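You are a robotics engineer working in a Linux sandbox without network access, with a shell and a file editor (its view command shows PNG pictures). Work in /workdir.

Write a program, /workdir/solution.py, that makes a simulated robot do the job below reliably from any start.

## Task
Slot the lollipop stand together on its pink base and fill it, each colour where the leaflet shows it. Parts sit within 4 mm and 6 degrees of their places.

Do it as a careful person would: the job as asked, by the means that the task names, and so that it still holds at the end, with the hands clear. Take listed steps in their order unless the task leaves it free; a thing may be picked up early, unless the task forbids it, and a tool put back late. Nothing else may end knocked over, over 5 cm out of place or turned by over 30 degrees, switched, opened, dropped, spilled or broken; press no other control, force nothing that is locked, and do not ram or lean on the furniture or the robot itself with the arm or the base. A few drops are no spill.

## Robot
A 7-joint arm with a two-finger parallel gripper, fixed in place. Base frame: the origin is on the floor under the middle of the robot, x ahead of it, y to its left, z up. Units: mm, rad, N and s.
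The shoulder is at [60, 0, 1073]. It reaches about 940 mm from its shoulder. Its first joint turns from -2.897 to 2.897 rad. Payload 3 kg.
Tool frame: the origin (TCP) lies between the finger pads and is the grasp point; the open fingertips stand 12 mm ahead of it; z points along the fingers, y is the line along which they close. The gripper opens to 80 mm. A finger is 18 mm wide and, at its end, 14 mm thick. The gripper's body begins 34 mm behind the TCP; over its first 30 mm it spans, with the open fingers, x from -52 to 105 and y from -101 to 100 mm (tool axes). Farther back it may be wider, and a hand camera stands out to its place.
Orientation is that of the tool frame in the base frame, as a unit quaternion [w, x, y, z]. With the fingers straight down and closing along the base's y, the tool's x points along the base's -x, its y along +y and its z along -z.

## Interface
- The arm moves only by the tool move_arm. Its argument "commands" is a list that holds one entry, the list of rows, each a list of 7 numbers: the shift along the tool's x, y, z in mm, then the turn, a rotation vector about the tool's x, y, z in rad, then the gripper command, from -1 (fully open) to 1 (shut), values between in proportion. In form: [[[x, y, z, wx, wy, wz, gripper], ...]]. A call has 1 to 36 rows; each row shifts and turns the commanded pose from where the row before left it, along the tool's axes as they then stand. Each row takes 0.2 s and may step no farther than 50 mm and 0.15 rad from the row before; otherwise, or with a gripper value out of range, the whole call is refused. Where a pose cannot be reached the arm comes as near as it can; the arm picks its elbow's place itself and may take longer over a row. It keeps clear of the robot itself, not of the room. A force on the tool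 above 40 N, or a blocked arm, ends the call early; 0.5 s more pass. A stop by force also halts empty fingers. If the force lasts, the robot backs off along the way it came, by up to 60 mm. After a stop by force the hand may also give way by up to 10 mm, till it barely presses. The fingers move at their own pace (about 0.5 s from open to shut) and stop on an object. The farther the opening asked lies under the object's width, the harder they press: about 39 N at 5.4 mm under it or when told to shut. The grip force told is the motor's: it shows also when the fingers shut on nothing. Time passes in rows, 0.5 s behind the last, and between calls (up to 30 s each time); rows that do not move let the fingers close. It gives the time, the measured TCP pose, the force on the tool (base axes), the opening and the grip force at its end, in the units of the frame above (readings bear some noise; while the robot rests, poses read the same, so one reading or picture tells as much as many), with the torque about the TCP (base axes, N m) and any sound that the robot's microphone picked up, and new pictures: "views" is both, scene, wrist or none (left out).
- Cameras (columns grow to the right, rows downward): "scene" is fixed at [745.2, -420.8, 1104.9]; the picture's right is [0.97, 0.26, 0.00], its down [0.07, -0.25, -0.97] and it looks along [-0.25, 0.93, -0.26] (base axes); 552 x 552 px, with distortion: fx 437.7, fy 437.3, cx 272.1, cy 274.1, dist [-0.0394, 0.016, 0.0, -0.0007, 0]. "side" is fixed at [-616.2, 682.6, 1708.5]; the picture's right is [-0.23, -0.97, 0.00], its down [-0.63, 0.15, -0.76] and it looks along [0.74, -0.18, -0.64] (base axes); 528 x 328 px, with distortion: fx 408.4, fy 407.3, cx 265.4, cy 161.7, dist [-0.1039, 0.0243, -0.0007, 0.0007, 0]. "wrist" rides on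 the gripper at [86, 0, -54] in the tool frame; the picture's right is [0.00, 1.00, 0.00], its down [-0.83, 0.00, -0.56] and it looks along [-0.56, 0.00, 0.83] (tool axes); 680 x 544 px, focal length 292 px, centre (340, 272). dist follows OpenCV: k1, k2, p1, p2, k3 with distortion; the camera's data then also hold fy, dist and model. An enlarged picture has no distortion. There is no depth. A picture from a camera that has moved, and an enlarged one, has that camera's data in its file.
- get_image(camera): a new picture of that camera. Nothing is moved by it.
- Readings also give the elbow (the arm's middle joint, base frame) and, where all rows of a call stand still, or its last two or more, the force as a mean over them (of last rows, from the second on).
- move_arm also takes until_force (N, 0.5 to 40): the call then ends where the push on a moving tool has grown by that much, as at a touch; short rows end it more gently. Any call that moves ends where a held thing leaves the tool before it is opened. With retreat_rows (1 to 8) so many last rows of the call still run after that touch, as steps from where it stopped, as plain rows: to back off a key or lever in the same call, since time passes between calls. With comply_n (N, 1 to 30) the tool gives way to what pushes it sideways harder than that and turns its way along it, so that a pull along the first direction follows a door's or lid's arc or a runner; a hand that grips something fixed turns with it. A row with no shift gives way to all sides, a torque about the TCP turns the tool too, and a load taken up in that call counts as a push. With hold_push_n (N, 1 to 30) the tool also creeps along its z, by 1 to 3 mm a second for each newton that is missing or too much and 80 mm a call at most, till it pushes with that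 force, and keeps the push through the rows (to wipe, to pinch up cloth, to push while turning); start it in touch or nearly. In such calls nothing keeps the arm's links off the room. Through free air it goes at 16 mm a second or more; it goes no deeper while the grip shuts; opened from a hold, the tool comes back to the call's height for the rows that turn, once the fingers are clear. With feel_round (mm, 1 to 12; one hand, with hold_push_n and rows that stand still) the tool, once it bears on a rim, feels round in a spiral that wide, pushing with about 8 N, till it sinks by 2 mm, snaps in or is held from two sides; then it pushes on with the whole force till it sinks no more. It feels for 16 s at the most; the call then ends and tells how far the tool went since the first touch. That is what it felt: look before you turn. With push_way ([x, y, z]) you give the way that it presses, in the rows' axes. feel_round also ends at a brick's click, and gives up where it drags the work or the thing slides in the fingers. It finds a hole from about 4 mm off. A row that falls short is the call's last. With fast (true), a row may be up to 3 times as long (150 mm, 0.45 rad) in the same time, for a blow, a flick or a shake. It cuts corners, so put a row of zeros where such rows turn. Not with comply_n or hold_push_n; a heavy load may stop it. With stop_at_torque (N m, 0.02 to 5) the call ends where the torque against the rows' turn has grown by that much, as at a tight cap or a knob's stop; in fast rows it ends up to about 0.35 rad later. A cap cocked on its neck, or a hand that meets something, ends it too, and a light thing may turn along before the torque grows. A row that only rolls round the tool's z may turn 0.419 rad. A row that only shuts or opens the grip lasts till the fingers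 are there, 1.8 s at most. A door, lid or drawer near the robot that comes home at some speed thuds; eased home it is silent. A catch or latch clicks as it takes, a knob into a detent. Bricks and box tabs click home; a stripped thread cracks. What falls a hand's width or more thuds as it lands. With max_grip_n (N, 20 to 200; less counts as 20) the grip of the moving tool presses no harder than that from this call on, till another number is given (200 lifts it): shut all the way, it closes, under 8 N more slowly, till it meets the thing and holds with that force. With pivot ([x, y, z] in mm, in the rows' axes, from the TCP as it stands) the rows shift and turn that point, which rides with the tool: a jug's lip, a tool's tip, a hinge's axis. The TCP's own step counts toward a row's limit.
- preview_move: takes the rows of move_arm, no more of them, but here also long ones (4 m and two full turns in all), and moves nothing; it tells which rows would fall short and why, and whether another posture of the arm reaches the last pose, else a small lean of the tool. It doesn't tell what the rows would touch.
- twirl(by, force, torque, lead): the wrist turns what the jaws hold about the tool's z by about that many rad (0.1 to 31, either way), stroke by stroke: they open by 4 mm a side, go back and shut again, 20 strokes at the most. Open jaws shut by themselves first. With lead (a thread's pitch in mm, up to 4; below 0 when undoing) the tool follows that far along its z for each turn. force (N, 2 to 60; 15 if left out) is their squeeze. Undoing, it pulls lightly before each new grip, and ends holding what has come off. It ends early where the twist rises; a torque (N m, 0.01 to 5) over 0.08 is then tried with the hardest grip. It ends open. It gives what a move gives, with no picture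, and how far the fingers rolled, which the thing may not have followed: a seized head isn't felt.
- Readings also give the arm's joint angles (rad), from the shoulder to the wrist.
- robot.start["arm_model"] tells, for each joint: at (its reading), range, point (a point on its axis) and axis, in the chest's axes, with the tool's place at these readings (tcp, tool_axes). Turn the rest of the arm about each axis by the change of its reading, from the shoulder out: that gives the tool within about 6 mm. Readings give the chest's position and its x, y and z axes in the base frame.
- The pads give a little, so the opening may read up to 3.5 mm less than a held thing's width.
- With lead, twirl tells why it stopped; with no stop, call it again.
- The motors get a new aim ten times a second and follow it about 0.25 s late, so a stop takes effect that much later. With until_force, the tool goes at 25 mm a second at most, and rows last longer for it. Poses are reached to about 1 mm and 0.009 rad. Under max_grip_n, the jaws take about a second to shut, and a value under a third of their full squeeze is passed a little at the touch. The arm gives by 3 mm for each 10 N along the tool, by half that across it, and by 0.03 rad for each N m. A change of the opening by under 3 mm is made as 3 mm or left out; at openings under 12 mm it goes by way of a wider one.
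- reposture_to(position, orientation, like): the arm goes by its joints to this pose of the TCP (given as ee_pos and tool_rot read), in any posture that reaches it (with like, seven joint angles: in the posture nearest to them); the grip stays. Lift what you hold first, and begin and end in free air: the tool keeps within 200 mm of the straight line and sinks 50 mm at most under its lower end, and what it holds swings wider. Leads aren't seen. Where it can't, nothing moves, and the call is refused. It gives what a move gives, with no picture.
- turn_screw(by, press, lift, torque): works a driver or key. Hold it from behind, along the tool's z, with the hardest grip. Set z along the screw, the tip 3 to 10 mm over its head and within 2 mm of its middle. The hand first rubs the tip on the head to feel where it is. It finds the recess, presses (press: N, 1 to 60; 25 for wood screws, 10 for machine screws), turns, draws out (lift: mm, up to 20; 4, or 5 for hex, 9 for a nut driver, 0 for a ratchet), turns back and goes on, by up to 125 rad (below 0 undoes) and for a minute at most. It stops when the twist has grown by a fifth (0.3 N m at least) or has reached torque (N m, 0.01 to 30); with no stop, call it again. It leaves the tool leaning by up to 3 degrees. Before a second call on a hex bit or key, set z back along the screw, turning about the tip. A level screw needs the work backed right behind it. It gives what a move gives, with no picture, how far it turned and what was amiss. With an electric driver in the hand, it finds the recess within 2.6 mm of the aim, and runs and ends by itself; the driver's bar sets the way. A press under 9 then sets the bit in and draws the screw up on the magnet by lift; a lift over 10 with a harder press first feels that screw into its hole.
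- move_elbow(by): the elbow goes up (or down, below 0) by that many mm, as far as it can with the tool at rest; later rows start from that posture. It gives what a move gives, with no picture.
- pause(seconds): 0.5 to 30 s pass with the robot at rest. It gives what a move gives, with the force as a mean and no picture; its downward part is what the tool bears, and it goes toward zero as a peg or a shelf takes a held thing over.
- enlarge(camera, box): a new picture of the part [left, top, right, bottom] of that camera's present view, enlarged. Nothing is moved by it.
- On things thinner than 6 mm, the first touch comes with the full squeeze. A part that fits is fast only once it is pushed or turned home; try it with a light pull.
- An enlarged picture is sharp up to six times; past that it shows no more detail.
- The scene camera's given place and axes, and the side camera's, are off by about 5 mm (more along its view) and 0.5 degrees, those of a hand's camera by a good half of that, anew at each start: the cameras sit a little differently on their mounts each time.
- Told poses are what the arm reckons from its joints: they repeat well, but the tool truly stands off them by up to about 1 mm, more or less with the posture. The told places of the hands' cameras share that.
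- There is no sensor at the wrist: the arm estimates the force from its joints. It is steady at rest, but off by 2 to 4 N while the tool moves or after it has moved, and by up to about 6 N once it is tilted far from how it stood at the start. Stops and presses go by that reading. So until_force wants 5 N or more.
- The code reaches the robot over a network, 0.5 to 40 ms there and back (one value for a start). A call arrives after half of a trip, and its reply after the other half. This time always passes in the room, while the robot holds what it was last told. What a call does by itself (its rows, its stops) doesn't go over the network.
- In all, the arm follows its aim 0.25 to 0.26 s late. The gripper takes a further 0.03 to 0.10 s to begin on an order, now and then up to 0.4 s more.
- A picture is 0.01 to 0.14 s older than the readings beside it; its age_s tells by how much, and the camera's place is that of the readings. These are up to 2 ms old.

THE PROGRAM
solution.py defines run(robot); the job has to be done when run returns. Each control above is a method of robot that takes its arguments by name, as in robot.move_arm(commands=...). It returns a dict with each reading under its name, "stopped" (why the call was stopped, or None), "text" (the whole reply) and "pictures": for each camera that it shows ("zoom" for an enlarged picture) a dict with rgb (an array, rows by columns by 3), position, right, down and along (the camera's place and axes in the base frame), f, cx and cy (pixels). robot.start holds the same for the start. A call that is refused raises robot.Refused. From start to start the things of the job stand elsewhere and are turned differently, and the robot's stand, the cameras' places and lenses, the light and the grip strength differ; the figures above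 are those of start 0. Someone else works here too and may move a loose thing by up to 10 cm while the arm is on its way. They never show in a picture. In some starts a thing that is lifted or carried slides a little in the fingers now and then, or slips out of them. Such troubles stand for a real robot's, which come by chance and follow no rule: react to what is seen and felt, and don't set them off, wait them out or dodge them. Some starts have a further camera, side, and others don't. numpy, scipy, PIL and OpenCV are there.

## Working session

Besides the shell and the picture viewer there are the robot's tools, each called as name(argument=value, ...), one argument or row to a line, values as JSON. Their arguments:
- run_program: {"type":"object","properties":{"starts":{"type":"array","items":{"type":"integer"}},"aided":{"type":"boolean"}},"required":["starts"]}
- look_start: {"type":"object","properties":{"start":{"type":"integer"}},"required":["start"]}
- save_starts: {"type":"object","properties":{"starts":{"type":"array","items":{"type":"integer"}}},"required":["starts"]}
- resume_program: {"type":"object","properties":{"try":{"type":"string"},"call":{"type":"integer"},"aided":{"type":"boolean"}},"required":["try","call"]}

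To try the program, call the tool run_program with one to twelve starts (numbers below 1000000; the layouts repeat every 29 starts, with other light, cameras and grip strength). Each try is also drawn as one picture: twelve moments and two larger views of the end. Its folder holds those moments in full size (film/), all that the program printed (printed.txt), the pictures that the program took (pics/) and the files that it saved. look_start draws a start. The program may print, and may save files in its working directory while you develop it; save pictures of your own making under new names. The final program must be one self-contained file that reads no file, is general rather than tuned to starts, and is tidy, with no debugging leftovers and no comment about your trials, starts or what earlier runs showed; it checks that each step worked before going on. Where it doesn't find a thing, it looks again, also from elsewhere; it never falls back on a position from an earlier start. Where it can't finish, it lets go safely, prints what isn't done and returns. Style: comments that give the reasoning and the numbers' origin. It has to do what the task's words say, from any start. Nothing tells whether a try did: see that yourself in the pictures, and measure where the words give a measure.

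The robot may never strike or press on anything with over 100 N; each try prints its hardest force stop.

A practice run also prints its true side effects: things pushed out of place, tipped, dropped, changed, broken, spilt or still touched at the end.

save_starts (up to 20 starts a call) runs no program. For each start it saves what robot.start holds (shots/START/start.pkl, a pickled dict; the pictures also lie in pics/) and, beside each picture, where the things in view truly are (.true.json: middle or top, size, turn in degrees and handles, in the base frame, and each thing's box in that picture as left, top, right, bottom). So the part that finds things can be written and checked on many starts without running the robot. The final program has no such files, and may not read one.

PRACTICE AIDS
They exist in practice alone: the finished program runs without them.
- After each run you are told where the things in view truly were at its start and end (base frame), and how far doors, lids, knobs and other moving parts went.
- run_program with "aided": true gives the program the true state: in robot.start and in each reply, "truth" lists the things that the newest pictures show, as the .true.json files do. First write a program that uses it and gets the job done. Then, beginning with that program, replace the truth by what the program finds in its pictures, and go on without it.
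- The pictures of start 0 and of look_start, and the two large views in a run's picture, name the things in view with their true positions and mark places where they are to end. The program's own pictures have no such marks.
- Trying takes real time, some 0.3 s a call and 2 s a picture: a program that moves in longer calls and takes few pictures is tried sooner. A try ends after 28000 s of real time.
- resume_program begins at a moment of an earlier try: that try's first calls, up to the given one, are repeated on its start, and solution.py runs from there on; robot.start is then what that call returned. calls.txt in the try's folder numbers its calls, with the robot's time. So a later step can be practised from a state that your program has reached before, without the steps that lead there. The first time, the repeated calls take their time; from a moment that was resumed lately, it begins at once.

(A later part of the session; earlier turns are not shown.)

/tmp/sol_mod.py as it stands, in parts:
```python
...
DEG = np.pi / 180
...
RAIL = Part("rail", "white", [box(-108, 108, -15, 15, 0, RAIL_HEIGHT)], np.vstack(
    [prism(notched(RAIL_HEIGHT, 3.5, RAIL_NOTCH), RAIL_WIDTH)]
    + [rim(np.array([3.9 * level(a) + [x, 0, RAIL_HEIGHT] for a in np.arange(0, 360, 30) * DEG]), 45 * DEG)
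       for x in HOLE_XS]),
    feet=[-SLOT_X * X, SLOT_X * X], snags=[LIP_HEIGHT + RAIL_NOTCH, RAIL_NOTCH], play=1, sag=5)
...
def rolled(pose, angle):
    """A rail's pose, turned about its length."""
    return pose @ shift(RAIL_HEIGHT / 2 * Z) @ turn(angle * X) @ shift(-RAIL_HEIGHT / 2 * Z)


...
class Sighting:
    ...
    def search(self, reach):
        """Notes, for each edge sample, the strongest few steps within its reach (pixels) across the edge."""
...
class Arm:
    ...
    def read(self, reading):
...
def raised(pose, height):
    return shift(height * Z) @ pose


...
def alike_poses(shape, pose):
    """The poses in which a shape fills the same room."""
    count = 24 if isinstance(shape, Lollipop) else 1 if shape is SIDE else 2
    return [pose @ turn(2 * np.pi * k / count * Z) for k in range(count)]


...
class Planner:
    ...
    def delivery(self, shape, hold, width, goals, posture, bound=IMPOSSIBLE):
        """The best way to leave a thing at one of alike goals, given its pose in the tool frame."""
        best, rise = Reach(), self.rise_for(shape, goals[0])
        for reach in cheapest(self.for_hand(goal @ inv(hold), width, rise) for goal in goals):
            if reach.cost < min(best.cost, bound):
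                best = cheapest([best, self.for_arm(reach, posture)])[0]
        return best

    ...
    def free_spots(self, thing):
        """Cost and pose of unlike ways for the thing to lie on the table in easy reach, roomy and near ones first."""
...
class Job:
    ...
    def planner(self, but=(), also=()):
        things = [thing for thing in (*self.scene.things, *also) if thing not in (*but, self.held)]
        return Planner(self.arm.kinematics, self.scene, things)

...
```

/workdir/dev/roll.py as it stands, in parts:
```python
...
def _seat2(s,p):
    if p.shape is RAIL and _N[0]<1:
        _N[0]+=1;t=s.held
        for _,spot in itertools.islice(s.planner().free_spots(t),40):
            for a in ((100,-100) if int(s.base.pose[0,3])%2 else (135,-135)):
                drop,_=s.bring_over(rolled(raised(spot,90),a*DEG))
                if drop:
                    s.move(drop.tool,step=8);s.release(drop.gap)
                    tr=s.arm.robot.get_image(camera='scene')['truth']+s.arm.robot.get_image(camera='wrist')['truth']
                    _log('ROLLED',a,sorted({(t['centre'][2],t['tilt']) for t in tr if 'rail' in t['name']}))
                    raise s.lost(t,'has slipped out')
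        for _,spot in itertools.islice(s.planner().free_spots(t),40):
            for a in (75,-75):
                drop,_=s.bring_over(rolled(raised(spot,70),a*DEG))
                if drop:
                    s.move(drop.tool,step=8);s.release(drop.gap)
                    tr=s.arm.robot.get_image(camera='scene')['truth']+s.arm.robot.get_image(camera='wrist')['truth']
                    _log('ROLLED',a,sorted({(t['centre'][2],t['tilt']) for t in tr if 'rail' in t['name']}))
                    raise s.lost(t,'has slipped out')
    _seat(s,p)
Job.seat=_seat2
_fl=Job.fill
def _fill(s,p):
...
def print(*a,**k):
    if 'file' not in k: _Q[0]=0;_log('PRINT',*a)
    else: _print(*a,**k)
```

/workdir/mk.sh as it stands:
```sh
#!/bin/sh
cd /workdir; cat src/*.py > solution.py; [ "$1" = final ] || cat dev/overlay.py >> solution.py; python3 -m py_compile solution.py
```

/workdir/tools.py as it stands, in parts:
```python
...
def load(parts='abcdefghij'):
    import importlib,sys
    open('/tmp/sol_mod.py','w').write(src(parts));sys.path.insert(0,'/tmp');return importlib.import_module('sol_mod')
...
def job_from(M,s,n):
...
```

```bash
cd /workdir && grep -H -E "ROLLED|PRINT" runs/037_*/log.txt | cut -c1-200; cat summ.sh; cat dev/overlay.py
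```

```text
runs/037_start10/log.txt:  116 c65  PRINT Trying again: the red lollipop has slipped out
runs/037_start10/log.txt:  373 c223 PRINT Not finished: enough.
runs/037_start10/log.txt:  373 c223 PRINT The header card is not in place.
runs/037_start10/log.txt:  373 c223 PRINT The yellow lollipop in the back rail is not in place.
runs/037_start10/log.txt:  373 c223 PRINT The red lollipop in the back rail is not in place.
runs/037_start10/log.txt:  373 c223 PRINT The green lollipop in the back rail is not in place.
runs/037_start10/log.txt:  373 c223 PRINT The green lollipop in the front rail is not in place.
runs/037_start10/log.txt:  373 c223 PRINT The yellow lollipop in the front rail is not in place.
runs/037_start10/log.txt:  373 c223 PRINT The red lollipop in the front rail is not in place.
runs/037_start10/log.txt:  373 c223 PRINT t 373.0 calls 223 pics 58 cpu 66
runs/037_start14/log.txt:  451 c268 PRINT Not finished: enough.
runs/037_start14/log.txt:  451 c268 PRINT The header card is not in place.
runs/037_start14/log.txt:  451 c268 PRINT The yellow lollipop in the back rail is not in place.
runs/037_start14/log.txt:  451 c268 PRINT The red lollipop in the back rail is not in place.
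runs/037_start14/log.txt:  451 c268 PRINT The green lollipop in the back rail is not in place.
runs/037_start14/log.txt:  451 c268 PRINT The green lollipop in the front rail is not in place.
runs/037_start14/log.txt:  451 c268 PRINT The yellow lollipop in the front rail is not in place.
runs/037_start14/log.txt:  451 c268 PRINT The red lollipop in the front rail is not in place.
runs/037_start14/log.txt:  451 c268 PRINT t 451.0 calls 268 pics 68 cpu 74
runs/037_start18/log.txt:  277 c179 PRINT Not finished: enough.
runs/037_start18/log.txt:  277 c179 PRINT The header card is not in place.
runs/037_start18/log.txt:  277 c179 PRINT The green lollipop in the back rail is not in place.
runs/037_start18/log.txt:  277 c179 PRINT The red lollipop in the back rail is not in place.
runs/037_start18/log.txt:  277 c179 PRINT The yellow lollipop in the back rail is not in place.
runs/037_start18/log.txt:  277 c179 PRINT The red lollipop in the front rail is not in place.
runs/037_start18/log.txt:  277 c179 PRINT The yellow lollipop in the front rail is not in place.
runs/037_start18/log.txt:  277 c179 PRINT The green lollipop in the front rail is not in place.
runs/037_start18/log.txt:  277 c179 PRINT t 277.1 calls 179 pics 45 cpu 39
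runs/037_start20/log.txt:  309 c197 PRINT Not finished: enough.
runs/037_start20/log.txt:  309 c197 PRINT The header card is not in place.
runs/037_start20/log.txt:  309 c197 PRINT The yellow lollipop in the back rail is not in place.
runs/037_start20/log.txt:  309 c197 PRINT The green lollipop in the back rail is not in place.
runs/037_start20/log.txt:  309 c197 PRINT The red lollipop in the back rail is not in place.
runs/037_start20/log.txt:  309 c197 PRINT The green lollipop in the front rail is not in place.
runs/037_start20/log.txt:  309 c197 PRINT The red lollipop in the front rail is not in place.
runs/037_start20/log.txt:  309 c197 PRINT The yellow lollipop in the front rail is not in place.
runs/037_start20/log.txt:  309 c197 PRINT t 309.2 calls 197 pics 52 cpu 48
runs/037_start3/log.txt:  381 c244 PRINT Not finished: enough.
runs/037_start3/log.txt:  381 c244 PRINT The header card is not in place.
runs/037_start3/log.txt:  381 c244 PRINT The yellow lollipop in the back rail is not in place.
runs/037_start3/log.txt:  381 c244 PRINT The red lollipop in the back rail is not in place.
runs/037_start3/log.txt:  381 c244 PRINT The green lollipop in the back rail is not in place.
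runs/037_start3/log.txt:  381 c244 PRINT The green lollipop in the front rail is not in place.
runs/037_start3/log.txt:  381 c244 PRINT The yellow lollipop in the front rail is not in place.
runs/037_start3/log.txt:  381 c244 PRINT The red lollipop in the front rail is not in place.
runs/037_start3/log.txt:  381 c244 PRINT t 381.1 calls 244 pics 62 cpu 55
runs/037_start7/log.txt:  499 c306 PRINT Not finished: enough.
runs/037_start7/log.txt:  499 c306 PRINT The header card is not in place.
runs/037_start7/log.txt:  499 c306 PRINT The yellow lollipop in the back rail is not in place.
runs/037_start7/log.txt:  499 c306 PRINT The red lollipop in the back rail is not in place.
runs/037_start7/log.txt:  499 c306 PRINT The green lollipop in the back rail is not in place.
runs/037_start7/log.txt:  499 c306 PRINT The green lollipop in the front rail is not in place.
runs/037_start7/log.txt:  499 c306 PRINT The yellow lollipop in the front rail is not in place.
runs/037_start7/log.txt:  499 c306 PRINT The red lollipop in the front rail is not in place.
runs/037_start7/log.txt:  499 c306 PRINT t 499.3 calls 306 pics 78 cpu 82
#!/bin/sh
# summary of a run number
for d in /workdir/runs/$1_start*; do echo "== $(basename $d) lays $(grep -c ' LAY ' $d/log.txt) straight $(grep -c STRAIGHTEN $d/log.txt) touch $(grep -c TOUCHUP $d/log.txt) push $(grep -c PUSH $d/log.txt) xl $(grep -E ' hover -?[12]' $d/log.txt | wc -l) surveys $(grep -c ' found ' $d/log.txt) $(grep ' END' $d/log.txt | sed "s/.*END//;s/[(',]//g;s/)/,/g")"; done


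# ======== DEV OVERLAY ========
import pickle,time,traceback
np.set_printoptions(precision=1,suppress=True,linewidth=220)
_L=open('log.txt','w');_J=[None];_N=[0];_TR=[[]];_T=[0];_C=[0]
def _log(*a): print('%5.0f c%-3d'%(_T[0],_C[0]),*a,file=_L,flush=True)
def _wrap(cls,name,before=None,after=None):
    f=getattr(cls,name)
    def g(self,*a,**k):
        if before: before(self,*a,**k)
        r=f(self,*a,**k)
        if after: after(self,r,*a,**k)
        return r
    setattr(cls,name,g)
class _Rob:
    def __init__(s,r): s.r=r;s.start=r.start;s.Refused=r.Refused
    def __getattr__(s,n):
        def g(**k):
            _C[0]+=1
            try: r=getattr(s.r,n)(**k)
            except s.Refused as e: _log('REFUSED',n,e);raise
            _T[0]=r.get('time_s',_T[0])
            if r.get('truth') and r.get('pictures'): _TR[0]=r['truth']
            ex={a:b for a,b in r.items() if a not in('stopped','text','time_s','ee_pos','tool_rot','force','ft_torque','opening','grip_force','joint angles','elbow','chest position','chest axes','pictures','truth','age_s') and 'mean' not in a and 'joints allow' not in a and a not in('taken','stops so far') and not a.startswith('stopped') and 'times; it' not in a}
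            if r.get('stopped') or ex: _log('   !',n,(r.get('stopped') or '').replace('the force on the tool changed by as much as was asked','TOUCH').split('; the commanded')[0][:150],ex,r.get('force'),r.get('opening'))
            return r
        return g
_CEN={'base':[0,0,12],'side':[0,0,87.5],'rail':[0,0,11],'card':[0,0,46],'panel holder':[0,0,13],'drilled block':[0,0,14],'leaflet':[0,96,133]}
def _err(t):
    c=carry(t.pose,_CEN.get(t.shape.name,[0,0,-31.8]))
    e=[(c-x['centre'],x['tilt']) for x in _TR[0] if t.shape.name in x['name']]
    return min(e,key=lambda v:norm(v[0])) if e else ''
def _saw(self,v,pic):
    j=_J[0];_N[0]+=1;v.n=_N[0]
    pickle.dump(dict(pic={k:x for k,x in pic.items() if k!='rgb'},png=cv2.imencode('.png',pic['rgb'])[1],tool=self.tool,opening=self.opening,posture=self.posture,gains=self.camera.gains,offset=self.camera.offset,
      things=[(t.shape.name,t.pose,t is j.held) for t in j.scene.things],h=j.scene.table_height,outline=j.scene.table_outline,truth=_TR[0]),open('v%03d.pkl'%v.n,'wb'))
_wrap(Arm,'view_of',after=_saw)
_wrap(Arm,'read',lambda s,r:setattr(s,'force',np.array(r['force'])))
_ft=fit_things;_Q=[0]
def fit_things(things,views,*a,**k):
    f=_ft(things,views,*a,**k)
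    if not _Q[0]: _log('    fit',things[0].shape.name[:6],len(things),'v',[v.n for v in views],'sup %.2f col %.2f n %d'%(f.support,f.colour,f.samples),'d',Thing(things[0].shape,f.pose).middle-things[0].middle,turn_of(f.pose@inv(things[0].pose))/DEG,'err',*_err(Thing(things[0].shape,f.pose)))
    return f
def _q(v):
    def g(*a,**k): _Q[0]=v
    return g
def _fm(s,r,v): _Q[0]=0;_log('found',len(s.things),'missing',s.missing(),'cpu %.0f'%time.process_time())
_wrap(Scene,'find_missing',_q(1),_fm)
_wrap(Job,'survey',after=lambda s,r:_log('gains',s.arm.camera.gains*10,'cam',s.arm.camera.offset[:3,3],'table %.1f'%s.scene.table_height,[p.name[0] for p in s.stand.places[5:]]))
_wrap(Job,'take',lambda s,t,p:_log('TAKE',t.shape.name,t.pose[:3,3],'cost %.1f gap %d rise %d'%(p.cost,p.gap,p.rise),'z',p.tool[:3,2]*10,'cpu %.0f'%time.process_time()))
_wrap(Job,'seat',lambda s,p:_log('SEAT',p.name))
_wrap(Job,'release',lambda s,*a:_log('RELEASE',s.arm.force))
_wrap(Job,'lay_elsewhere',lambda s,t,*a:_log('LAY',t.shape.name),lambda s,r,*a:_log('laid',r))
_wrap(Job,'straighten_side',lambda s,p:_log('STRAIGHTEN',p.name))
_wrap(Job,'straighten_lollipop',lambda s,p:_log('TOUCHUP',p.name,s.stand.lean(p),_err(p.thing)[1:]),lambda s,r,p:_log('TOUCHED',s.stand.lean(p),_err(p.thing)[1:]))
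_wrap(Planner,'pushing',after=lambda s,r,t:_log('PUSH',t.shape.name,t.pose[:3,3],'cost %.1f'%r[0].cost,r[1]))
_wrap(Job,'look_again',lambda s,*a:_log('LOOK AGAIN'))
_wrap(Job,'hover',after=lambda s,g,p,h:_log('  hover',h,*(s.misfit(s.goal_of(p))@s.base.pose[:3,:3]),'F',s.arm.force))
_wrap(Job,'lower',after=lambda s,r,p,*a:_log('  lower',*(s.misfit(s.goal_of(p))@s.base.pose[:3,:3]),'F',s.arm.force@s.base.pose[:3,:3]))
def _sf(s,f,views,sc):
    _log('    stand v',[v.n for v in views],'share %.2f n %d'%(_LF[0].share,_LF[0].samples),'d',(s.base.pose-s.rest)[:3,3]@s.rest[:3,:3],*[f"{p.name[0]}{(p.thing.middle-Thing(p.shape,s.due(p)).middle)@s.rest[:3,:3]}t{(_err(p.thing) or '??')[1]}" for p in s.places[:4] if p.thing])
_LF=[None];_wrap(Fit,'__init__',after=lambda s,*a:_LF.__setitem__(0,s))
_wrap(Stand,'fit',after=_sf)
_wrap(Arm,'reposture',lambda s,q:np.abs(s.posture-q).max()>.7 and _log('   repost',(s.posture-q)*10,q*10))
_H=[None]
def _fh0(s,v,**k): _Q[0]=1;_H[0]=(s.hold,time.process_time());_FL.clear()
def _fh1(s,r,v,**k):
    _Q[0]=0;f=next((f for f in _FL if f.pose is s.held.pose),_FL[0])
    if not r: _log('    HELD NOT SEEN')
    _log('    held',s.held.shape.name[:6],'v',_N[0],'sup %.2f first %.2f/%d'%(f.support,_FL[0].support,len(_FL)),'slid',(s.hold@inv(_H[0][0]))[:3,3],turn_of(s.hold@inv(_H[0][0]))/DEG,'err',*_err(s.held),'op',s.arm.opening)
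_FL=[];_wrap(Fit,'__init__',after=lambda s,*a:_FL.append(s))
_wrap(Job,'fit_held',_fh0,_fh1)
_wrap(Stand,'sits',after=lambda s,r,p,*a:r or _log('  NOT SITTING',p.name))
_wrap(Job,'inspect',lambda s:_log('INSPECT'))
_print=print
def print(*a,**k):
    if 'file' not in k: _Q[0]=0;_log('PRINT',*a)
    _print(*a,**k)
_wrap(Job,'__init__',after=lambda s,*a:_J.__setitem__(0,s))
_run=run
def run(robot):
    try: _run(_Rob(robot))
    except Exception as e: _log(traceback.format_exc());print('CRASH',repr(e)[:200])
    finally:
        _log('END',[(t['name'].split()[0][:3],t['tilt']) for t in _TR[0] if t.get('centre',[0,0,0])[2]>790 and any(k in t['name'] for k in('lolli','rail','side','header'))])
        print('t',_T[0],'calls',_C[0],'pics',_N[0],'cpu %.0f'%time.process_time())
```

```bash
cd /workdir && sed -i 's/_N\b/_NR/g' dev/roll.py && sed -i 's/^_fl=Job.fill/Job.clear_the_way=lambda s:setattr(s,"way_is_clear",True)\n_fl=Job.fill/' dev/roll.py && ./mk.sh && cat dev/roll.py >> solution.py
```

```text
(no output)
```

run_program(
  starts=[3,10,18,20],
  aided=true,
)

```text
start 3: the program ran to its end; ended at 215 s after 142 calls; force stops 0; side effects: none; picture: runs/038_start3/film.png
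truly, at the start (base frame, mm): stand base middle [578.0, 456.0, 752.0], turned -44.0 degrees; stepped side middle [333.0, 643.0, 833.0], turned -13.0 degrees; stepped side middle [421.0, 668.0, 833.0], turned 167.0 degrees; drilled rail middle [221.0, 539.0, 751.0], turned 130.0 degrees; drilled rail middle [502.0, 335.0, 751.0], turned -41.0 degrees; header card middle [362.0, 591.0, 792.0], turned -13.0 degrees; red lollipop middle [671.0, 142.0, 748.0], turned 43.0 degrees; yellow lollipop middle [485.0, 247.0, 749.0], turned 17.0 degrees; green lollipop middle [867.0, 148.0, 748.0], turned 134.0 degrees; green lollipop middle [847.0, 233.0, 748.0], turned 173.0 degrees; red lollipop middle [588.0, 157.0, 748.0], turned 41.0 degrees; yellow lollipop middle [729.0, 370.0, 748.0], turned -74.0 degrees; panel holder middle [372.0, 634.0, 753.0], turned -13.0 degrees
truly, at the end (base frame, mm): stand base middle [578.0, 456.0, 752.0], turned -44.0 degrees; stepped side middle [512.0, 520.0, 837.0], turned 46.0 degrees; stepped side middle [645.0, 393.0, 837.0], turned 46.0 degrees; drilled rail middle [583.0, 460.0, 841.0], turned 136.0 degrees; drilled rail middle [550.0, 426.0, 796.0], turned -44.0 degrees; header card middle [362.0, 591.0, 792.0], turned -13.0 degrees; red lollipop middle [671.0, 142.0, 748.0], turned 43.0 degrees; yellow lollipop middle [468.0, 245.0, 749.0], turned 160.0 degrees; green lollipop middle [867.0, 148.0, 748.0], turned 134.0 degrees; green lollipop middle [847.0, 233.0, 748.0], turned 173.0 degrees; red lollipop middle [588.0, 157.0, 748.0], turned 41.0 degrees; yellow lollipop middle [729.0, 370.0, 748.0], turned -74.0 degrees; drilled block middle [714.0, 219.0, 754.0], turned -45.0 degrees; panel holder middle [372.0, 634.0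, 753.0], turned -13.0 degrees; leaflet middle [982.0, 417.0, 873.0], turned -57.0 degrees

start 10: the program ran to its end; ended at 250 s after 155 calls; force stops 0; side effects: none; picture: runs/038_start10/film.png
truly, at the start (base frame, mm): stand base middle [452.0, 605.0, 752.0], turned 46.0 degrees; stepped side middle [122.0, 717.0, 833.0], turned -48.0 degrees; stepped side middle [208.0, 687.0, 833.0], turned 132.0 degrees; drilled rail middle [-13.0, 645.0, 751.0], turned 148.0 degrees; drilled rail middle [279.0, 384.0, 751.0], turned -13.0 degrees; header card middle [116.0, 658.0, 792.0], turned -48.0 degrees; red lollipop middle [601.0, 108.0, 748.0], turned 117.0 degrees; yellow lollipop middle [457.0, 371.0, 748.0], turned -71.0 degrees; green lollipop middle [634.0, 324.0, 748.0], turned -179.0 degrees; green lollipop middle [459.0, 412.0, 748.0], turned -42.0 degrees; red lollipop middle [744.0, 222.0, 748.0], turned -175.0 degrees; yellow lollipop middle [410.0, 199.0, 748.0], turned -100.0 degrees; drilled block middle [536.0, 273.0, 754.0], turned -51.0 degrees
truly, at the end (base frame, mm): stand base middle [452.0, 605.0, 752.0], turned 46.0 degrees; stepped side middle [387.0, 540.0, 837.0], turned 136.0 degrees; stepped side middle [516.0, 671.0, 837.0], turned 136.0 degrees; drilled rail middle [447.0, 610.0, 841.0], turned -135.0 degrees; drilled rail middle [481.0, 576.0, 796.0], turned -134.0 degrees; header card middle [116.0, 658.0, 792.0], turned -48.0 degrees; red lollipop middle [601.0, 108.0, 748.0], turned 117.0 degrees; yellow lollipop middle [457.0, 371.0, 748.0], turned -71.0 degrees; green lollipop middle [634.0, 324.0, 748.0], turned -179.0 degrees; green lollipop middle [459.0, 412.0, 748.0], turned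 -42.0 degrees; red lollipop middle [744.0, 222.0, 748.0], turned -175.0 degrees; yellow lollipop middle [410.0, 199.0, 748.0], turned -100.0 degrees; panel holder middle [148.0, 687.0, 753.0], turned -48.0 degrees; drilled block middle [536.0, 273.0, 754.0], turned -51.0 degrees; leaflet middle [791.0, 434.0, 873.0], turned -52.0 degrees

start 18: the program ran to its end; ended at 233 s after 153 calls; force stops 0; side effects: none; picture: runs/038_start18/film.png
truly, at the start (base frame, mm): stand base middle [561.0, 358.0, 752.0], turned 90.0 degrees; stepped side middle [579.0, 665.0, 833.0], turned -89.0 degrees; stepped side middle [625.0, 586.0, 833.0], turned 91.0 degrees; drilled rail middle [424.0, 629.0, 751.0], turned 86.0 degrees; drilled rail middle [423.0, 389.0, 751.0], turned -87.0 degrees; header card middle [536.0, 623.0, 792.0], turned -89.0 degrees; red lollipop middle [724.0, -67.0, 748.0], turned 140.0 degrees; yellow lollipop middle [748.0, 201.0, 748.0], turned 30.0 degrees; green lollipop middle [430.0, 2.0, 748.0], turned 5.0 degrees; green lollipop middle [396.0, 224.0, 748.0], turned -33.0 degrees; red lollipop middle [468.0, 97.0, 748.0], turned -177.0 degrees; yellow lollipop middle [491.0, 209.0, 748.0], turned -64.0 degrees; drilled block middle [560.0, 100.0, 754.0], turned -90.0 degrees; panel holder middle [580.0, 625.0, 753.0], turned -89.0 degrees
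truly, at the end (base frame, mm): stand base middle [561.0, 358.0, 752.0], turned 90.0 degrees; stepped side middle [560.0, 451.0, 837.0], turned 0.0 degrees; stepped side middle [562.0, 267.0, 837.0], turned 0.0 degrees; drilled rail middle [568.0, 358.0, 841.0], turned 91.0 degrees; drilled rail middle [520.0, 358.0, 796.0], turned -89.0 degrees; header card middle [536.0, 623.0, 792.0], turned -89.0 degrees; red lollipop middle [724.0, -67.0, 748.0], turned 140.0 degrees; yellow lollipop middle [748.0, 201.0, 748.0], turned 30.0 degrees; green lollipop middle [430.0, 2.0, 748.0], turned 5.0 degrees; green lollipop middle [396.0, 224.0, 748.0], turned -33.0 degrees; red lollipop middle [468.0, 97.0, 748.0], turned -177.0 degrees; yellow lollipop middle [491.0, 209.0, 748.0], turned -64.0 degrees; drilled block middle [560.0, 100.0, 754.0], turned -90.0 degrees; panel holder middle [580.0, 625.0, 753.0], turned -89.0 degrees; leaflet middle [930.0, 137.0, 873.0], turned -86.0 degrees

start 20: the program ran to its end; ended at 222 s after 146 calls; force stops 0; side effects: none; picture: runs/038_start20/film.png
truly, at the start (base frame, mm): stand base middle [548.0, 440.0, 752.0], turned -51.0 degrees; stepped side middle [312.0, 680.0, 833.0], turned -29.0 degrees; stepped side middle [403.0, 680.0, 833.0], turned 151.0 degrees; drilled rail middle [197.0, 620.0, 751.0], turned -52.0 degrees; drilled rail middle [397.0, 377.0, 751.0], turned 139.0 degrees; header card middle [326.0, 622.0, 792.0], turned -29.0 degrees; red lollipop middle [865.0, 148.0, 748.0], turned -44.0 degrees; yellow lollipop middle [781.0, 436.0, 749.0], turned -128.0 degrees; green lollipop middle [830.0, 270.0, 748.0], turned 143.0 degrees; green lollipop middle [522.0, 225.0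, 748.0], turned -167.0 degrees; red lollipop middle [691.0, 74.0, 748.0], turned -43.0 degrees; yellow lollipop middle [608.0, 158.0, 748.0], turned -87.0 degrees; panel holder middle [347.0, 661.0, 753.0], turned -29.0 degrees
truly, at the end (base frame, mm): stand base middle [548.0, 440.0, 752.0], turned -51.0 degrees; stepped side middle [491.0, 512.0, 837.0], turned 39.0 degrees; stepped side middle [606.0, 369.0, 837.0], turned 39.0 degrees; drilled rail middle [554.0, 445.0, 841.0], turned 129.0 degrees; drilled rail middle [516.0, 414.0, 796.0], turned 129.0 degrees; header card middle [326.0, 622.0, 792.0], turned -29.0 degrees; red lollipop middle [865.0, 148.0, 748.0], turned -44.0 degrees; yellow lollipop middle [781.0, 436.0, 749.0], turned -128.0 degrees; green lollipop middle [830.0, 270.0, 748.0], turned 143.0 degrees; green lollipop middle [522.0, 225.0, 748.0], turned -167.0 degrees; red lollipop middle [691.0, 74.0, 748.0], turned -43.0 degrees; yellow lollipop middle [608.0, 158.0, 748.0], turned -87.0 degrees; drilled block middle [714.0, 219.0, 754.0], turned -45.0 degrees; panel holder middle [347.0, 661.0, 753.0], turned -29.0 degrees; leaflet middle [953.0, 499.0, 873.0], turned -55.0 degrees
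```

```bash
cd /workdir && grep -H -E "ROLLED|PRINT Try|TAKE rail|LAY" runs/038_*/log.txt | cut -c1-200
```

```text
runs/038_start10/log.txt:  150 c91  TAKE rail [278.6 385.1 739.8] cost 1.0 gap 44 rise 45 z [  0.   0. -10.] cpu 31
runs/038_start10/log.txt:  188 c118 TAKE rail [-13.8 645.9 739.5] cost 2.6 gap 44 rise 45 z [  0.  -0. -10.] cpu 33
runs/038_start18/log.txt:  155 c95  TAKE rail [423.3 390.  740.9] cost 0.6 gap 44 rise 45 z [  0.   0. -10.] cpu 30
runs/038_start18/log.txt:  193 c124 TAKE rail [424.  630.1 741.1] cost 1.5 gap 44 rise 45 z [ 0.1  2.1 -9.8] cpu 32
runs/038_start20/log.txt:  128 c82  TAKE rail [396.8 377.7 740.5] cost 0.7 gap 44 rise 45 z [  0.  -0. -10.] cpu 28
runs/038_start20/log.txt:  167 c109 TAKE rail [196.  620.6 740.4] cost 3.6 gap 44 rise 45 z [  0.  -0. -10.] cpu 37
runs/038_start3/log.txt:  129 c80  TAKE rail [503.5 333.5 741.6] cost 0.8 gap 44 rise 45 z [  0.  -0. -10.] cpu 30
runs/038_start3/log.txt:  169 c109 TAKE rail [222.4 538.9 741.1] cost 1.2 gap 44 rise 45 z [-1.3  1.6 -9.8] cpu 31
```

```bash
cd /workdir && grep -n -A6 "TAKE rail" runs/038_start3/log.txt | head -12 | cut -c1-160; cat > /tmp/t5.py <<'E'
import sys,os,re,time;sys.path.insert(0,'/workdir')
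from tools import *
M=load();from sol_mod import *
for s in ('038_start3','038_start10','038_start18','038_start20'):
    n=int(re.search(r'held rail v (\d+)',open(f'runs/{s}/log.txt').read()).group(1))
    j,v,D=job_from(M,s,n);t=j.held;pl=j.planner()
    for h,a in ((70,60),(85,66),(100,72),(110,85),(120,100)):
        print(s,h,a,[round(min(pl.delivery(RAIL,j.hold,30,alike_poses(RAIL,rolled(raised(spot,h),g*a*DEG)),j.arm.posture).cost for g in (1,-1))) for _,spot in itertools.islice(pl.free_spots(t),8)])
E
OMP_NUM_THREADS=1 python3 /tmp/t5.py
```

```text
37:  129 c80  TAKE rail [503.5 333.5 741.6] cost 0.8 gap 44 rise 45 z [  0.  -0. -10.] cpu 30
38-  144 c89      fit rail 1 v [25] sup 1.00 col 0.98 n 241 d [-0.1  1.2  0.1] [ 0.  -0.   0.1] err [ 1.4 -0.4  1.7] 0
39-  147 c91      fit rail 1 v [26] sup 1.00 col 0.97 n 241 d [-0.2 -0.1 -0.2] [ 0.  -0.1 -0. ] err [ 1.2 -0.5  1.5] 0
40-  152 c95      held rail v 27 sup 0.75 first 0.75/1 slid [-0.2  0.5 -0.1] [-0.1 -0.2  0.1] err [ 1.1 -0.8  1.8] 0 op 29.8
41-  152 c95  SEAT front rail
42-  156 c99      held rail v 28 sup 0.78 first 0.78/1 slid [0.1 0.  0.1] [-0.   0.1 -0. ] err [ 0.8 -0.2  1.6] 1 op 29.8
43-  156 c99      stand v [28] share 0.97 n 234 d [-1.2  0.3 -0.2] l[ 0.2  0.5 -0. ]t0 r[ 0.2 -0.4  0. ]t0
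--
54:  169 c109 TAKE rail [222.4 538.9 741.1] cost 1.2 gap 44 rise 45 z [-1.3  1.6 -9.8] cpu 31
55-  186 c119     fit rail 1 v [32] sup 1.00 col 0.78 n 241 d [0.1 1.1 0.1] [-0.   0.2  0. ] err [1.5 1.  1.2] 0
56-  188 c121     fit rail 1 v [33] sup 1.00 col 0.78 n 241 d [-0.4 -0.6  0. ] [-0.  0.  0.] err [1.1 0.4 1.2] 0
57-  193 c125     held rail v 34 sup 0.83 first 0.83/1 slid [-0.3 -0.6 -0. ] [ 0.1  0.  -0. ] err [0.8 0.5 1.6] 0 op 29.8
038_start3 70 60 [1000, 1000, 1, 1, 1000, 1000, 1000, 1000]
038_start3 85 66 [1000, 1000, 1, 1, 1000, 1000, 1000, 1000]
038_start3 100 72 [1000, 1000, 1, 1, 1000, 1000, 1000, 1000]
038_start3 110 85 [2, 2, 1000, 1000, 1000, 1000, 3, 3]
038_start3 120 100 [1000, 1000, 1000, 1000, 1000, 1000, 1000, 1000]
038_start10 70 60 [0, 0, 1, 1, 1, 1, 1, 1]
038_start10 85 66 [1, 1, 1, 1, 1, 1, 1, 1]
038_start10 100 72 [1, 1, 1, 1, 1, 1, 1, 1]
038_start10 110 85 [1, 1, 1, 1, 1, 1, 1, 1]
038_start10 120 100 [1000, 1000, 1000, 1000, 1000, 1000, 1000, 1000]
038_start18 70 60 [1, 1, 1, 1, 1, 1, 1, 1]
038_start18 85 66 [1, 1, 1, 1, 1, 1, 1, 1]
038_start18 100 72 [1, 1, 1, 1, 1, 1, 1, 1]
038_start18 110 85 [1, 1, 1, 1, 1, 1, 1, 1]
038_start18 120 100 [1000, 1000, 1000, 1000, 1000, 1000, 1000, 1000]
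038_start20 70 60 [1000, 1000, 4, 4]
038_start20 85 66 [1000, 1000, 1000, 1000]
038_start20 100 72 [1000, 1000, 1000, 1000]
038_start20 110 85 [3, 3, 4, 4]
038_start20 120 100 [1000, 1000, 1000, 1000]
```

```bash
cd /workdir && python3 - <<'E'
s=open('dev/roll.py').read()
a=s.index("        for _,spot in itertools.islice");b=s.index("        for _,spot in itertools.islice",a+10)
s=s[:a]+s[b:]
s=s.replace("for a in (75,-75):","for h,a in ((85,68),(85,-68),(110,85),(110,-85)):").replace("raised(spot,70)","raised(spot,h)")
open('dev/roll.py','w').write(s)
E
./mk.sh && cat dev/roll.py >> solution.py && tail -28 solution.py | head -18
```

```text
        print('t',_T[0],'calls',_C[0],'pics',_N[0],'cpu %.0f'%time.process_time())

# ==== deliberate rolling of rails ====
_NR=[0]
_seat=Job.seat
def _seat2(s,p):
    if p.shape is RAIL and _NR[0]<1:
        _NR[0]+=1;t=s.held
        for _,spot in itertools.islice(s.planner().free_spots(t),40):
            for h,a in ((85,68),(85,-68),(110,85),(110,-85)):
                drop,_=s.bring_over(rolled(raised(spot,h),a*DEG))
                if drop:
                    s.move(drop.tool,step=8);s.release(drop.gap)
                    tr=s.arm.robot.get_image(camera='scene')['truth']+s.arm.robot.get_image(camera='wrist')['truth']
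                    _log('ROLLED',a,sorted({(t['centre'][2],t['tilt']) for t in tr if 'rail' in t['name']}))
                    raise s.lost(t,'has slipped out')
    _seat(s,p)
Job.seat=_seat2
```

run_program(
  starts=[3,10,18,20],
  aided=true,
)

```text
start 3: the program ran to its end; ended at 849 s after 476 calls; force stops 0; side effects: none; picture: runs/039_start3/film.png
truly, at the start (base frame, mm): stand base middle [578.0, 456.0, 752.0], turned -44.0 degrees; stepped side middle [333.0, 643.0, 833.0], turned -13.0 degrees; stepped side middle [421.0, 668.0, 833.0], turned 167.0 degrees; drilled rail middle [221.0, 539.0, 751.0], turned 130.0 degrees; drilled rail middle [502.0, 335.0, 751.0], turned -41.0 degrees; header card middle [362.0, 591.0, 792.0], turned -13.0 degrees; red lollipop middle [671.0, 142.0, 748.0], turned 43.0 degrees; yellow lollipop middle [485.0, 247.0, 749.0], turned 17.0 degrees; green lollipop middle [867.0, 148.0, 748.0], turned 134.0 degrees; green lollipop middle [847.0, 233.0, 748.0], turned 173.0 degrees; red lollipop middle [588.0, 157.0, 748.0], turned 41.0 degrees; yellow lollipop middle [729.0, 370.0, 748.0], turned -74.0 degrees; panel holder middle [372.0, 634.0, 753.0], turned -13.0 degrees
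truly, at the end (base frame, mm): stand base middle [578.0, 456.0, 752.0], turned -44.0 degrees; stepped side middle [512.0, 520.0, 837.0], turned 46.0 degrees; stepped side middle [644.0, 393.0, 837.0], turned 46.0 degrees; drilled rail middle [549.0, 426.0, 796.0], turned -44.0 degrees; drilled rail middle [801.0, -27.0, 751.0], turned -177.0 degrees; header card middle [362.0, 591.0, 792.0], turned -13.0 degrees; red lollipop middle [671.0, 142.0, 748.0], turned 43.0 degrees; yellow lollipop middle [468.0, 245.0, 749.0], turned 160.0 degrees; green lollipop middle [867.0, 148.0, 748.0], turned 134.0 degrees; green lollipop middle [847.0, 233.0, 748.0], turned 173.0 degrees; red lollipop middle [588.0, 157.0, 748.0], turned 41.0 degrees; yellow lollipop middle [729.0, 370.0, 748.0], turned -74.0 degrees; drilled block middle [714.0, 219.0, 754.0], turned -45.0 degrees; leaflet middle [982.0, 417.0, 873.0], turned -57.0 degrees

start 10: the program ran to its end; ended at 325 s after 200 calls; force stops 0; side effects: none; picture: runs/039_start10/film.png
truly, at the start (base frame, mm): stand base middle [452.0, 605.0, 752.0], turned 46.0 degrees; stepped side middle [122.0, 717.0, 833.0], turned -48.0 degrees; stepped side middle [208.0, 687.0, 833.0], turned 132.0 degrees; drilled rail middle [-13.0, 645.0, 751.0], turned 148.0 degrees; drilled rail middle [279.0, 384.0, 751.0], turned -13.0 degrees; header card middle [116.0, 658.0, 792.0], turned -48.0 degrees; red lollipop middle [601.0, 108.0, 748.0], turned 117.0 degrees; yellow lollipop middle [457.0, 371.0, 748.0], turned -71.0 degrees; green lollipop middle [634.0, 324.0, 748.0], turned -179.0 degrees; green lollipop middle [459.0, 412.0, 748.0], turned -42.0 degrees; red lollipop middle [744.0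, 222.0, 748.0], turned -175.0 degrees; yellow lollipop middle [410.0, 199.0, 748.0], turned -100.0 degrees; drilled block middle [536.0, 273.0, 754.0], turned -51.0 degrees
truly, at the end (base frame, mm): stand base middle [452.0, 605.0, 752.0], turned 46.0 degrees; stepped side middle [387.0, 540.0, 837.0], turned 136.0 degrees; stepped side middle [516.0, 671.0, 837.0], turned 136.0 degrees; drilled rail middle [447.0, 610.0, 841.0], turned -134.0 degrees; drilled rail middle [481.0, 576.0, 796.0], turned 46.0 degrees; header card middle [116.0, 658.0, 792.0], turned -48.0 degrees; red lollipop middle [601.0, 108.0, 748.0], turned 117.0 degrees; yellow lollipop middle [492.0, 382.0, 749.0], turned -64.0 degrees; green lollipop middle [634.0, 324.0, 748.0], turned -179.0 degrees; green lollipop middle [457.0, 434.0, 749.0], turned 107.0 degrees; red lollipop middle [744.0, 222.0, 748.0], turned -175.0 degrees; yellow lollipop middle [410.0, 199.0, 748.0], turned -100.0 degrees; panel holder middle [148.0, 687.0, 753.0], turned -48.0 degrees; drilled block middle [536.0, 273.0, 754.0], turned -51.0 degrees; leaflet middle [791.0, 434.0, 873.0], turned -52.0 degrees

start 18: the program ran to its end; ended at 293 s after 194 calls; force stops 0; side effects: none; picture: runs/039_start18/film.png
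truly, at the start (base frame, mm): stand base middle [561.0, 358.0, 752.0], turned 90.0 degrees; stepped side middle [579.0, 665.0, 833.0], turned -89.0 degrees; stepped side middle [625.0, 586.0, 833.0], turned 91.0 degrees; drilled rail middle [424.0, 629.0, 751.0], turned 86.0 degrees; drilled rail middle [423.0, 389.0, 751.0], turned -87.0 degrees; header card middle [536.0, 623.0, 792.0], turned -89.0 degrees; red lollipop middle [724.0, -67.0, 748.0], turned 140.0 degrees; yellow lollipop middle [748.0, 201.0, 748.0], turned 30.0 degrees; green lollipop middle [430.0, 2.0, 748.0], turned 5.0 degrees; green lollipop middle [396.0, 224.0, 748.0], turned -33.0 degrees; red lollipop middle [468.0, 97.0, 748.0], turned -177.0 degrees; yellow lollipop middle [491.0, 209.0, 748.0], turned -64.0 degrees; drilled block middle [560.0, 100.0, 754.0], turned -90.0 degrees; panel holder middle [580.0, 625.0, 753.0], turned -89.0 degrees
truly, at the end (base frame, mm): stand base middle [561.0, 358.0, 752.0], turned 90.0 degrees; stepped side middle [560.0, 451.0, 837.0], turned 0.0 degrees; stepped side middle [562.0, 267.0, 837.0], turned 0.0 degrees; drilled rail middle [567.0, 358.0, 841.0], turned 90.0 degrees; drilled rail middle [520.0, 358.0, 796.0], turned 90.0 degrees; header card middle [536.0, 623.0, 792.0], turned -89.0 degrees; red lollipop middle [724.0, -67.0, 748.0], turned 140.0 degrees; yellow lollipop middle [748.0, 201.0, 748.0], turned 30.0 degrees; green lollipop middle [430.0, 2.0, 748.0], turned 5.0 degrees; green lollipop middle [396.0, 224.0, 748.0], turned -33.0 degrees; red lollipop middle [468.0, 97.0, 748.0], turned -177.0 degrees; yellow lollipop middle [491.0, 209.0, 748.0], turned -64.0 degrees; drilled block middle [560.0, 100.0, 754.0],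 turned -90.0 degrees; panel holder middle [580.0, 625.0, 753.0], turned -89.0 degrees; leaflet middle [930.0, 137.0, 873.0], turned -86.0 degrees

start 20: the program ran to its end; ended at 377 s after 224 calls; force stops 0; side effects: none; picture: runs/039_start20/film.png
truly, at the start (base frame, mm): stand base middle [548.0, 440.0, 752.0], turned -51.0 degrees; stepped side middle [312.0, 680.0, 833.0], turned -29.0 degrees; stepped side middle [403.0, 680.0, 833.0], turned 151.0 degrees; drilled rail middle [197.0, 620.0, 751.0], turned -52.0 degrees; drilled rail middle [397.0, 377.0, 751.0], turned 139.0 degrees; header card middle [326.0, 622.0, 792.0], turned -29.0 degrees; red lollipop middle [865.0, 148.0, 748.0], turned -44.0 degrees; yellow lollipop middle [781.0, 436.0, 749.0], turned -128.0 degrees; green lollipop middle [830.0, 270.0, 748.0], turned 143.0 degrees; green lollipop middle [522.0, 225.0, 748.0], turned -167.0 degrees; red lollipop middle [691.0, 74.0, 748.0], turned -43.0 degrees; yellow lollipop middle [608.0, 158.0, 748.0], turned -87.0 degrees; panel holder middle [347.0, 661.0, 753.0], turned -29.0 degrees
truly, at the end (base frame, mm): stand base middle [548.0, 440.0, 752.0], turned -51.0 degrees; stepped side middle [491.0, 512.0, 837.0], turned 39.0 degrees; stepped side middle [606.0, 369.0, 837.0], turned 39.0 degrees; drilled rail middle [553.0, 444.0, 841.0], turned 129.0 degrees; drilled rail middle [516.0, 415.0, 796.0], turned -51.0 degrees; header card middle [326.0, 622.0, 792.0], turned -29.0 degrees; red lollipop middle [865.0, 148.0, 748.0], turned -44.0 degrees; yellow lollipop middle [781.0, 436.0, 749.0], turned -128.0 degrees; green lollipop middle [830.0, 270.0, 748.0], turned 143.0 degrees; green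 lollipop middle [522.0, 225.0, 748.0], turned -167.0 degrees; red lollipop middle [691.0, 74.0, 748.0], turned -43.0 degrees; yellow lollipop middle [608.0, 158.0, 748.0], turned -87.0 degrees; drilled block middle [714.0, 219.0, 754.0], turned -45.0 degrees; panel holder middle [347.0, 661.0, 753.0], turned -29.0 degrees; leaflet middle [953.0, 499.0, 873.0], turned -55.0 degrees
```

```bash
cd /workdir && grep -H -E "ROLLED|PRINT Try|PRINT Not|TAKE rail|LAY" runs/039_*/log.txt | sed 's/runs.039_//;s/.log.txt//' | cut -c1-130 | head -70
```

```text
start10:  130 c79  TAKE rail [278.5 385.1 739.7] cost 1.1 gap 44 rise 45 z [  0.   0. -10.] cpu 30
start10:  144 c89  PRINT Trying again: the rail has slipped out
start10:  166 c102 TAKE rail [278.3 385.8 739.1] cost 1.1 gap 44 rise 45 z [ -0.  -0. -10.] cpu 33
start10:  196 c123 ROLLED 68 [(751.0, 0)]
start10:  196 c123 PRINT Trying again: the rail has slipped out
start10:  222 c136 TAKE rail [357.7 446.2 738.8] cost 2.1 gap 44 rise 45 z [-1.3  1.7 -9.8] cpu 39
start10:  264 c163 TAKE rail [-13.8 645.6 739.5] cost 2.6 gap 44 rise 45 z [  0.  -0. -10.] cpu 41
start10:  325 c200 PRINT Not finished: enough.
start18:  155 c96  TAKE rail [423.2 390.  741.1] cost 0.7 gap 44 rise 45 z [  0.   0. -10.] cpu 28
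start18:  196 c125 ROLLED 68 [(751.0, 0)]
start18:  196 c125 PRINT Trying again: the rail has slipped out
start18:  213 c136 TAKE rail [ 480.4 -162.3  741. ] cost 0.6 gap 44 rise 45 z [  0.   0. -10.] cpu 31
start18:  254 c165 TAKE rail [423.8 630.1 741.3] cost 1.5 gap 44 rise 45 z [ 0.1  2.1 -9.8] cpu 32
start18:  293 c194 PRINT Not finished: enough.
start20:  129 c82  TAKE rail [396.8 377.7 741.8] cost 0.7 gap 44 rise 45 z [  0.  -0. -10.] cpu 27
start20:  162 c106 ROLLED -85 [(751.0, 0), (845.0, 86)]
start20:  162 c106 PRINT Trying again: the rail has slipped out
start20:  225 c135 TAKE rail [431.4 363.  755.4] cost 0.8 gap 44 rise 65 z [ 1.6  0.9 -9.8] cpu 43
start20:  246 c148 PRINT Trying again: the rail has slipped out
start20:  273 c164 TAKE rail [431.8 361.8 755.2] cost 0.7 gap 44 rise 65 z [ 1.   1.  -9.9] cpu 63
start20:  325 c190 TAKE rail [196.3 620.1 741.8] cost 3.6 gap 44 rise 45 z [  0.  -0. -10.] cpu 64
start20:  377 c224 PRINT Not finished: enough.
start3:  144 c91  TAKE rail [503.6 333.5 741. ] cost 0.8 gap 44 rise 45 z [  0.  -0. -10.] cpu 29
start3:  181 c117 ROLLED -85 [(751.0, 0), (846.0, 85)]
start3:  181 c117 PRINT Trying again: the rail has slipped out
start3:  204 c131 TAKE rail [222.3 538.9 740.5] cost 1.3 gap 44 rise 45 z [-1.3  1.6 -9.8] cpu 35
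start3:  248 c157 LAY rail
start3:  248 c157 TAKE rail [495.  299.1 755. ] cost 2.6 gap 36 rise 45 z [  0.1   0.1 -10. ] cpu 45
start3:  266 c165 PRINT Trying again: the rail is not where it was
start3:  283 c176 LAY rail
start3:  283 c176 TAKE rail [494.8 300.  754.9] cost 2.9 gap 36 rise 45 z [ 1.9 -0.9 -9.8] cpu 54
start3:  316 c194 PRINT Trying again: the rail had to be tipped over
start3:  338 c207 LAY rail
start3:  338 c207 TAKE rail [491.2 292.5 756. ] cost 2.2 gap 36 rise 45 z [  0.  -0. -10.] cpu 63
start3:  350 c211 PRINT Trying again: the rail is not where it was
start3:  376 c227 LAY rail
start3:  376 c227 TAKE rail [512.5 297.4 755.8] cost 1.9 gap 36 rise 45 z [ -0.1  -0.  -10. ] cpu 72
start3:  414 c245 PRINT Trying again: the rail had to be tipped over
start3:  444 c262 LAY rail
start3:  444 c262 TAKE rail [383.2 392.  754.8] cost 2.3 gap 36 rise 45 z [  0.3   0.  -10. ] cpu 83
start3:  488 c287 PRINT Trying again: the rail had to be tipped over
start3:  506 c299 LAY rail
start3:  506 c299 TAKE rail [714.9   3.9 755.1] cost 2.5 gap 36 rise 45 z [ 1.6 -1.3 -9.8] cpu 89
start3:  535 c316 PRINT Trying again: the rail had to be tipped over
start3:  560 c331 LAY rail
start3:  560 c331 TAKE rail [714.2   3.4 755.9] cost 2.5 gap 36 rise 45 z [ -0.   -0.1 -10. ] cpu 95
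start3:  573 c338 PRINT Trying again: the rail is not where it was
start3:  640 c367 LAY rail
start3:  640 c367 TAKE rail [709.5  -2.4 770.8] cost 2.4 gap 44 rise 45 z [  0.2   0.2 -10. ] cpu 126
start3:  664 c376 PRINT Trying again: the rail is not where it was
start3:  682 c388 LAY rail
start3:  682 c388 TAKE rail [715.5   4.5 755.7] cost 3.2 gap 36 rise 45 z [ 2.3 -0.6 -9.7] cpu 150
start3:  733 c407 PRINT Trying again: the rail had to be tipped over
start3:  758 c422 LAY rail
start3:  758 c422 TAKE rail [718.6   8.7 755.3] cost 3.3 gap 36 rise 45 z [  0.   -0.1 -10. ] cpu 158
start3:  790 c441 PRINT Trying again: the rail had to be tipped over
start3:  809 c454 LAY rail
start3:  809 c454 TAKE rail [720.   11.3 756.3] cost 3.5 gap 36 rise 45 z [  0.2   0.2 -10. ] cpu 166
start3:  849 c476 PRINT Trying again: the rail had to be tipped over
start3:  849 c476 PRINT Not finished: the same step keeps failing.
```

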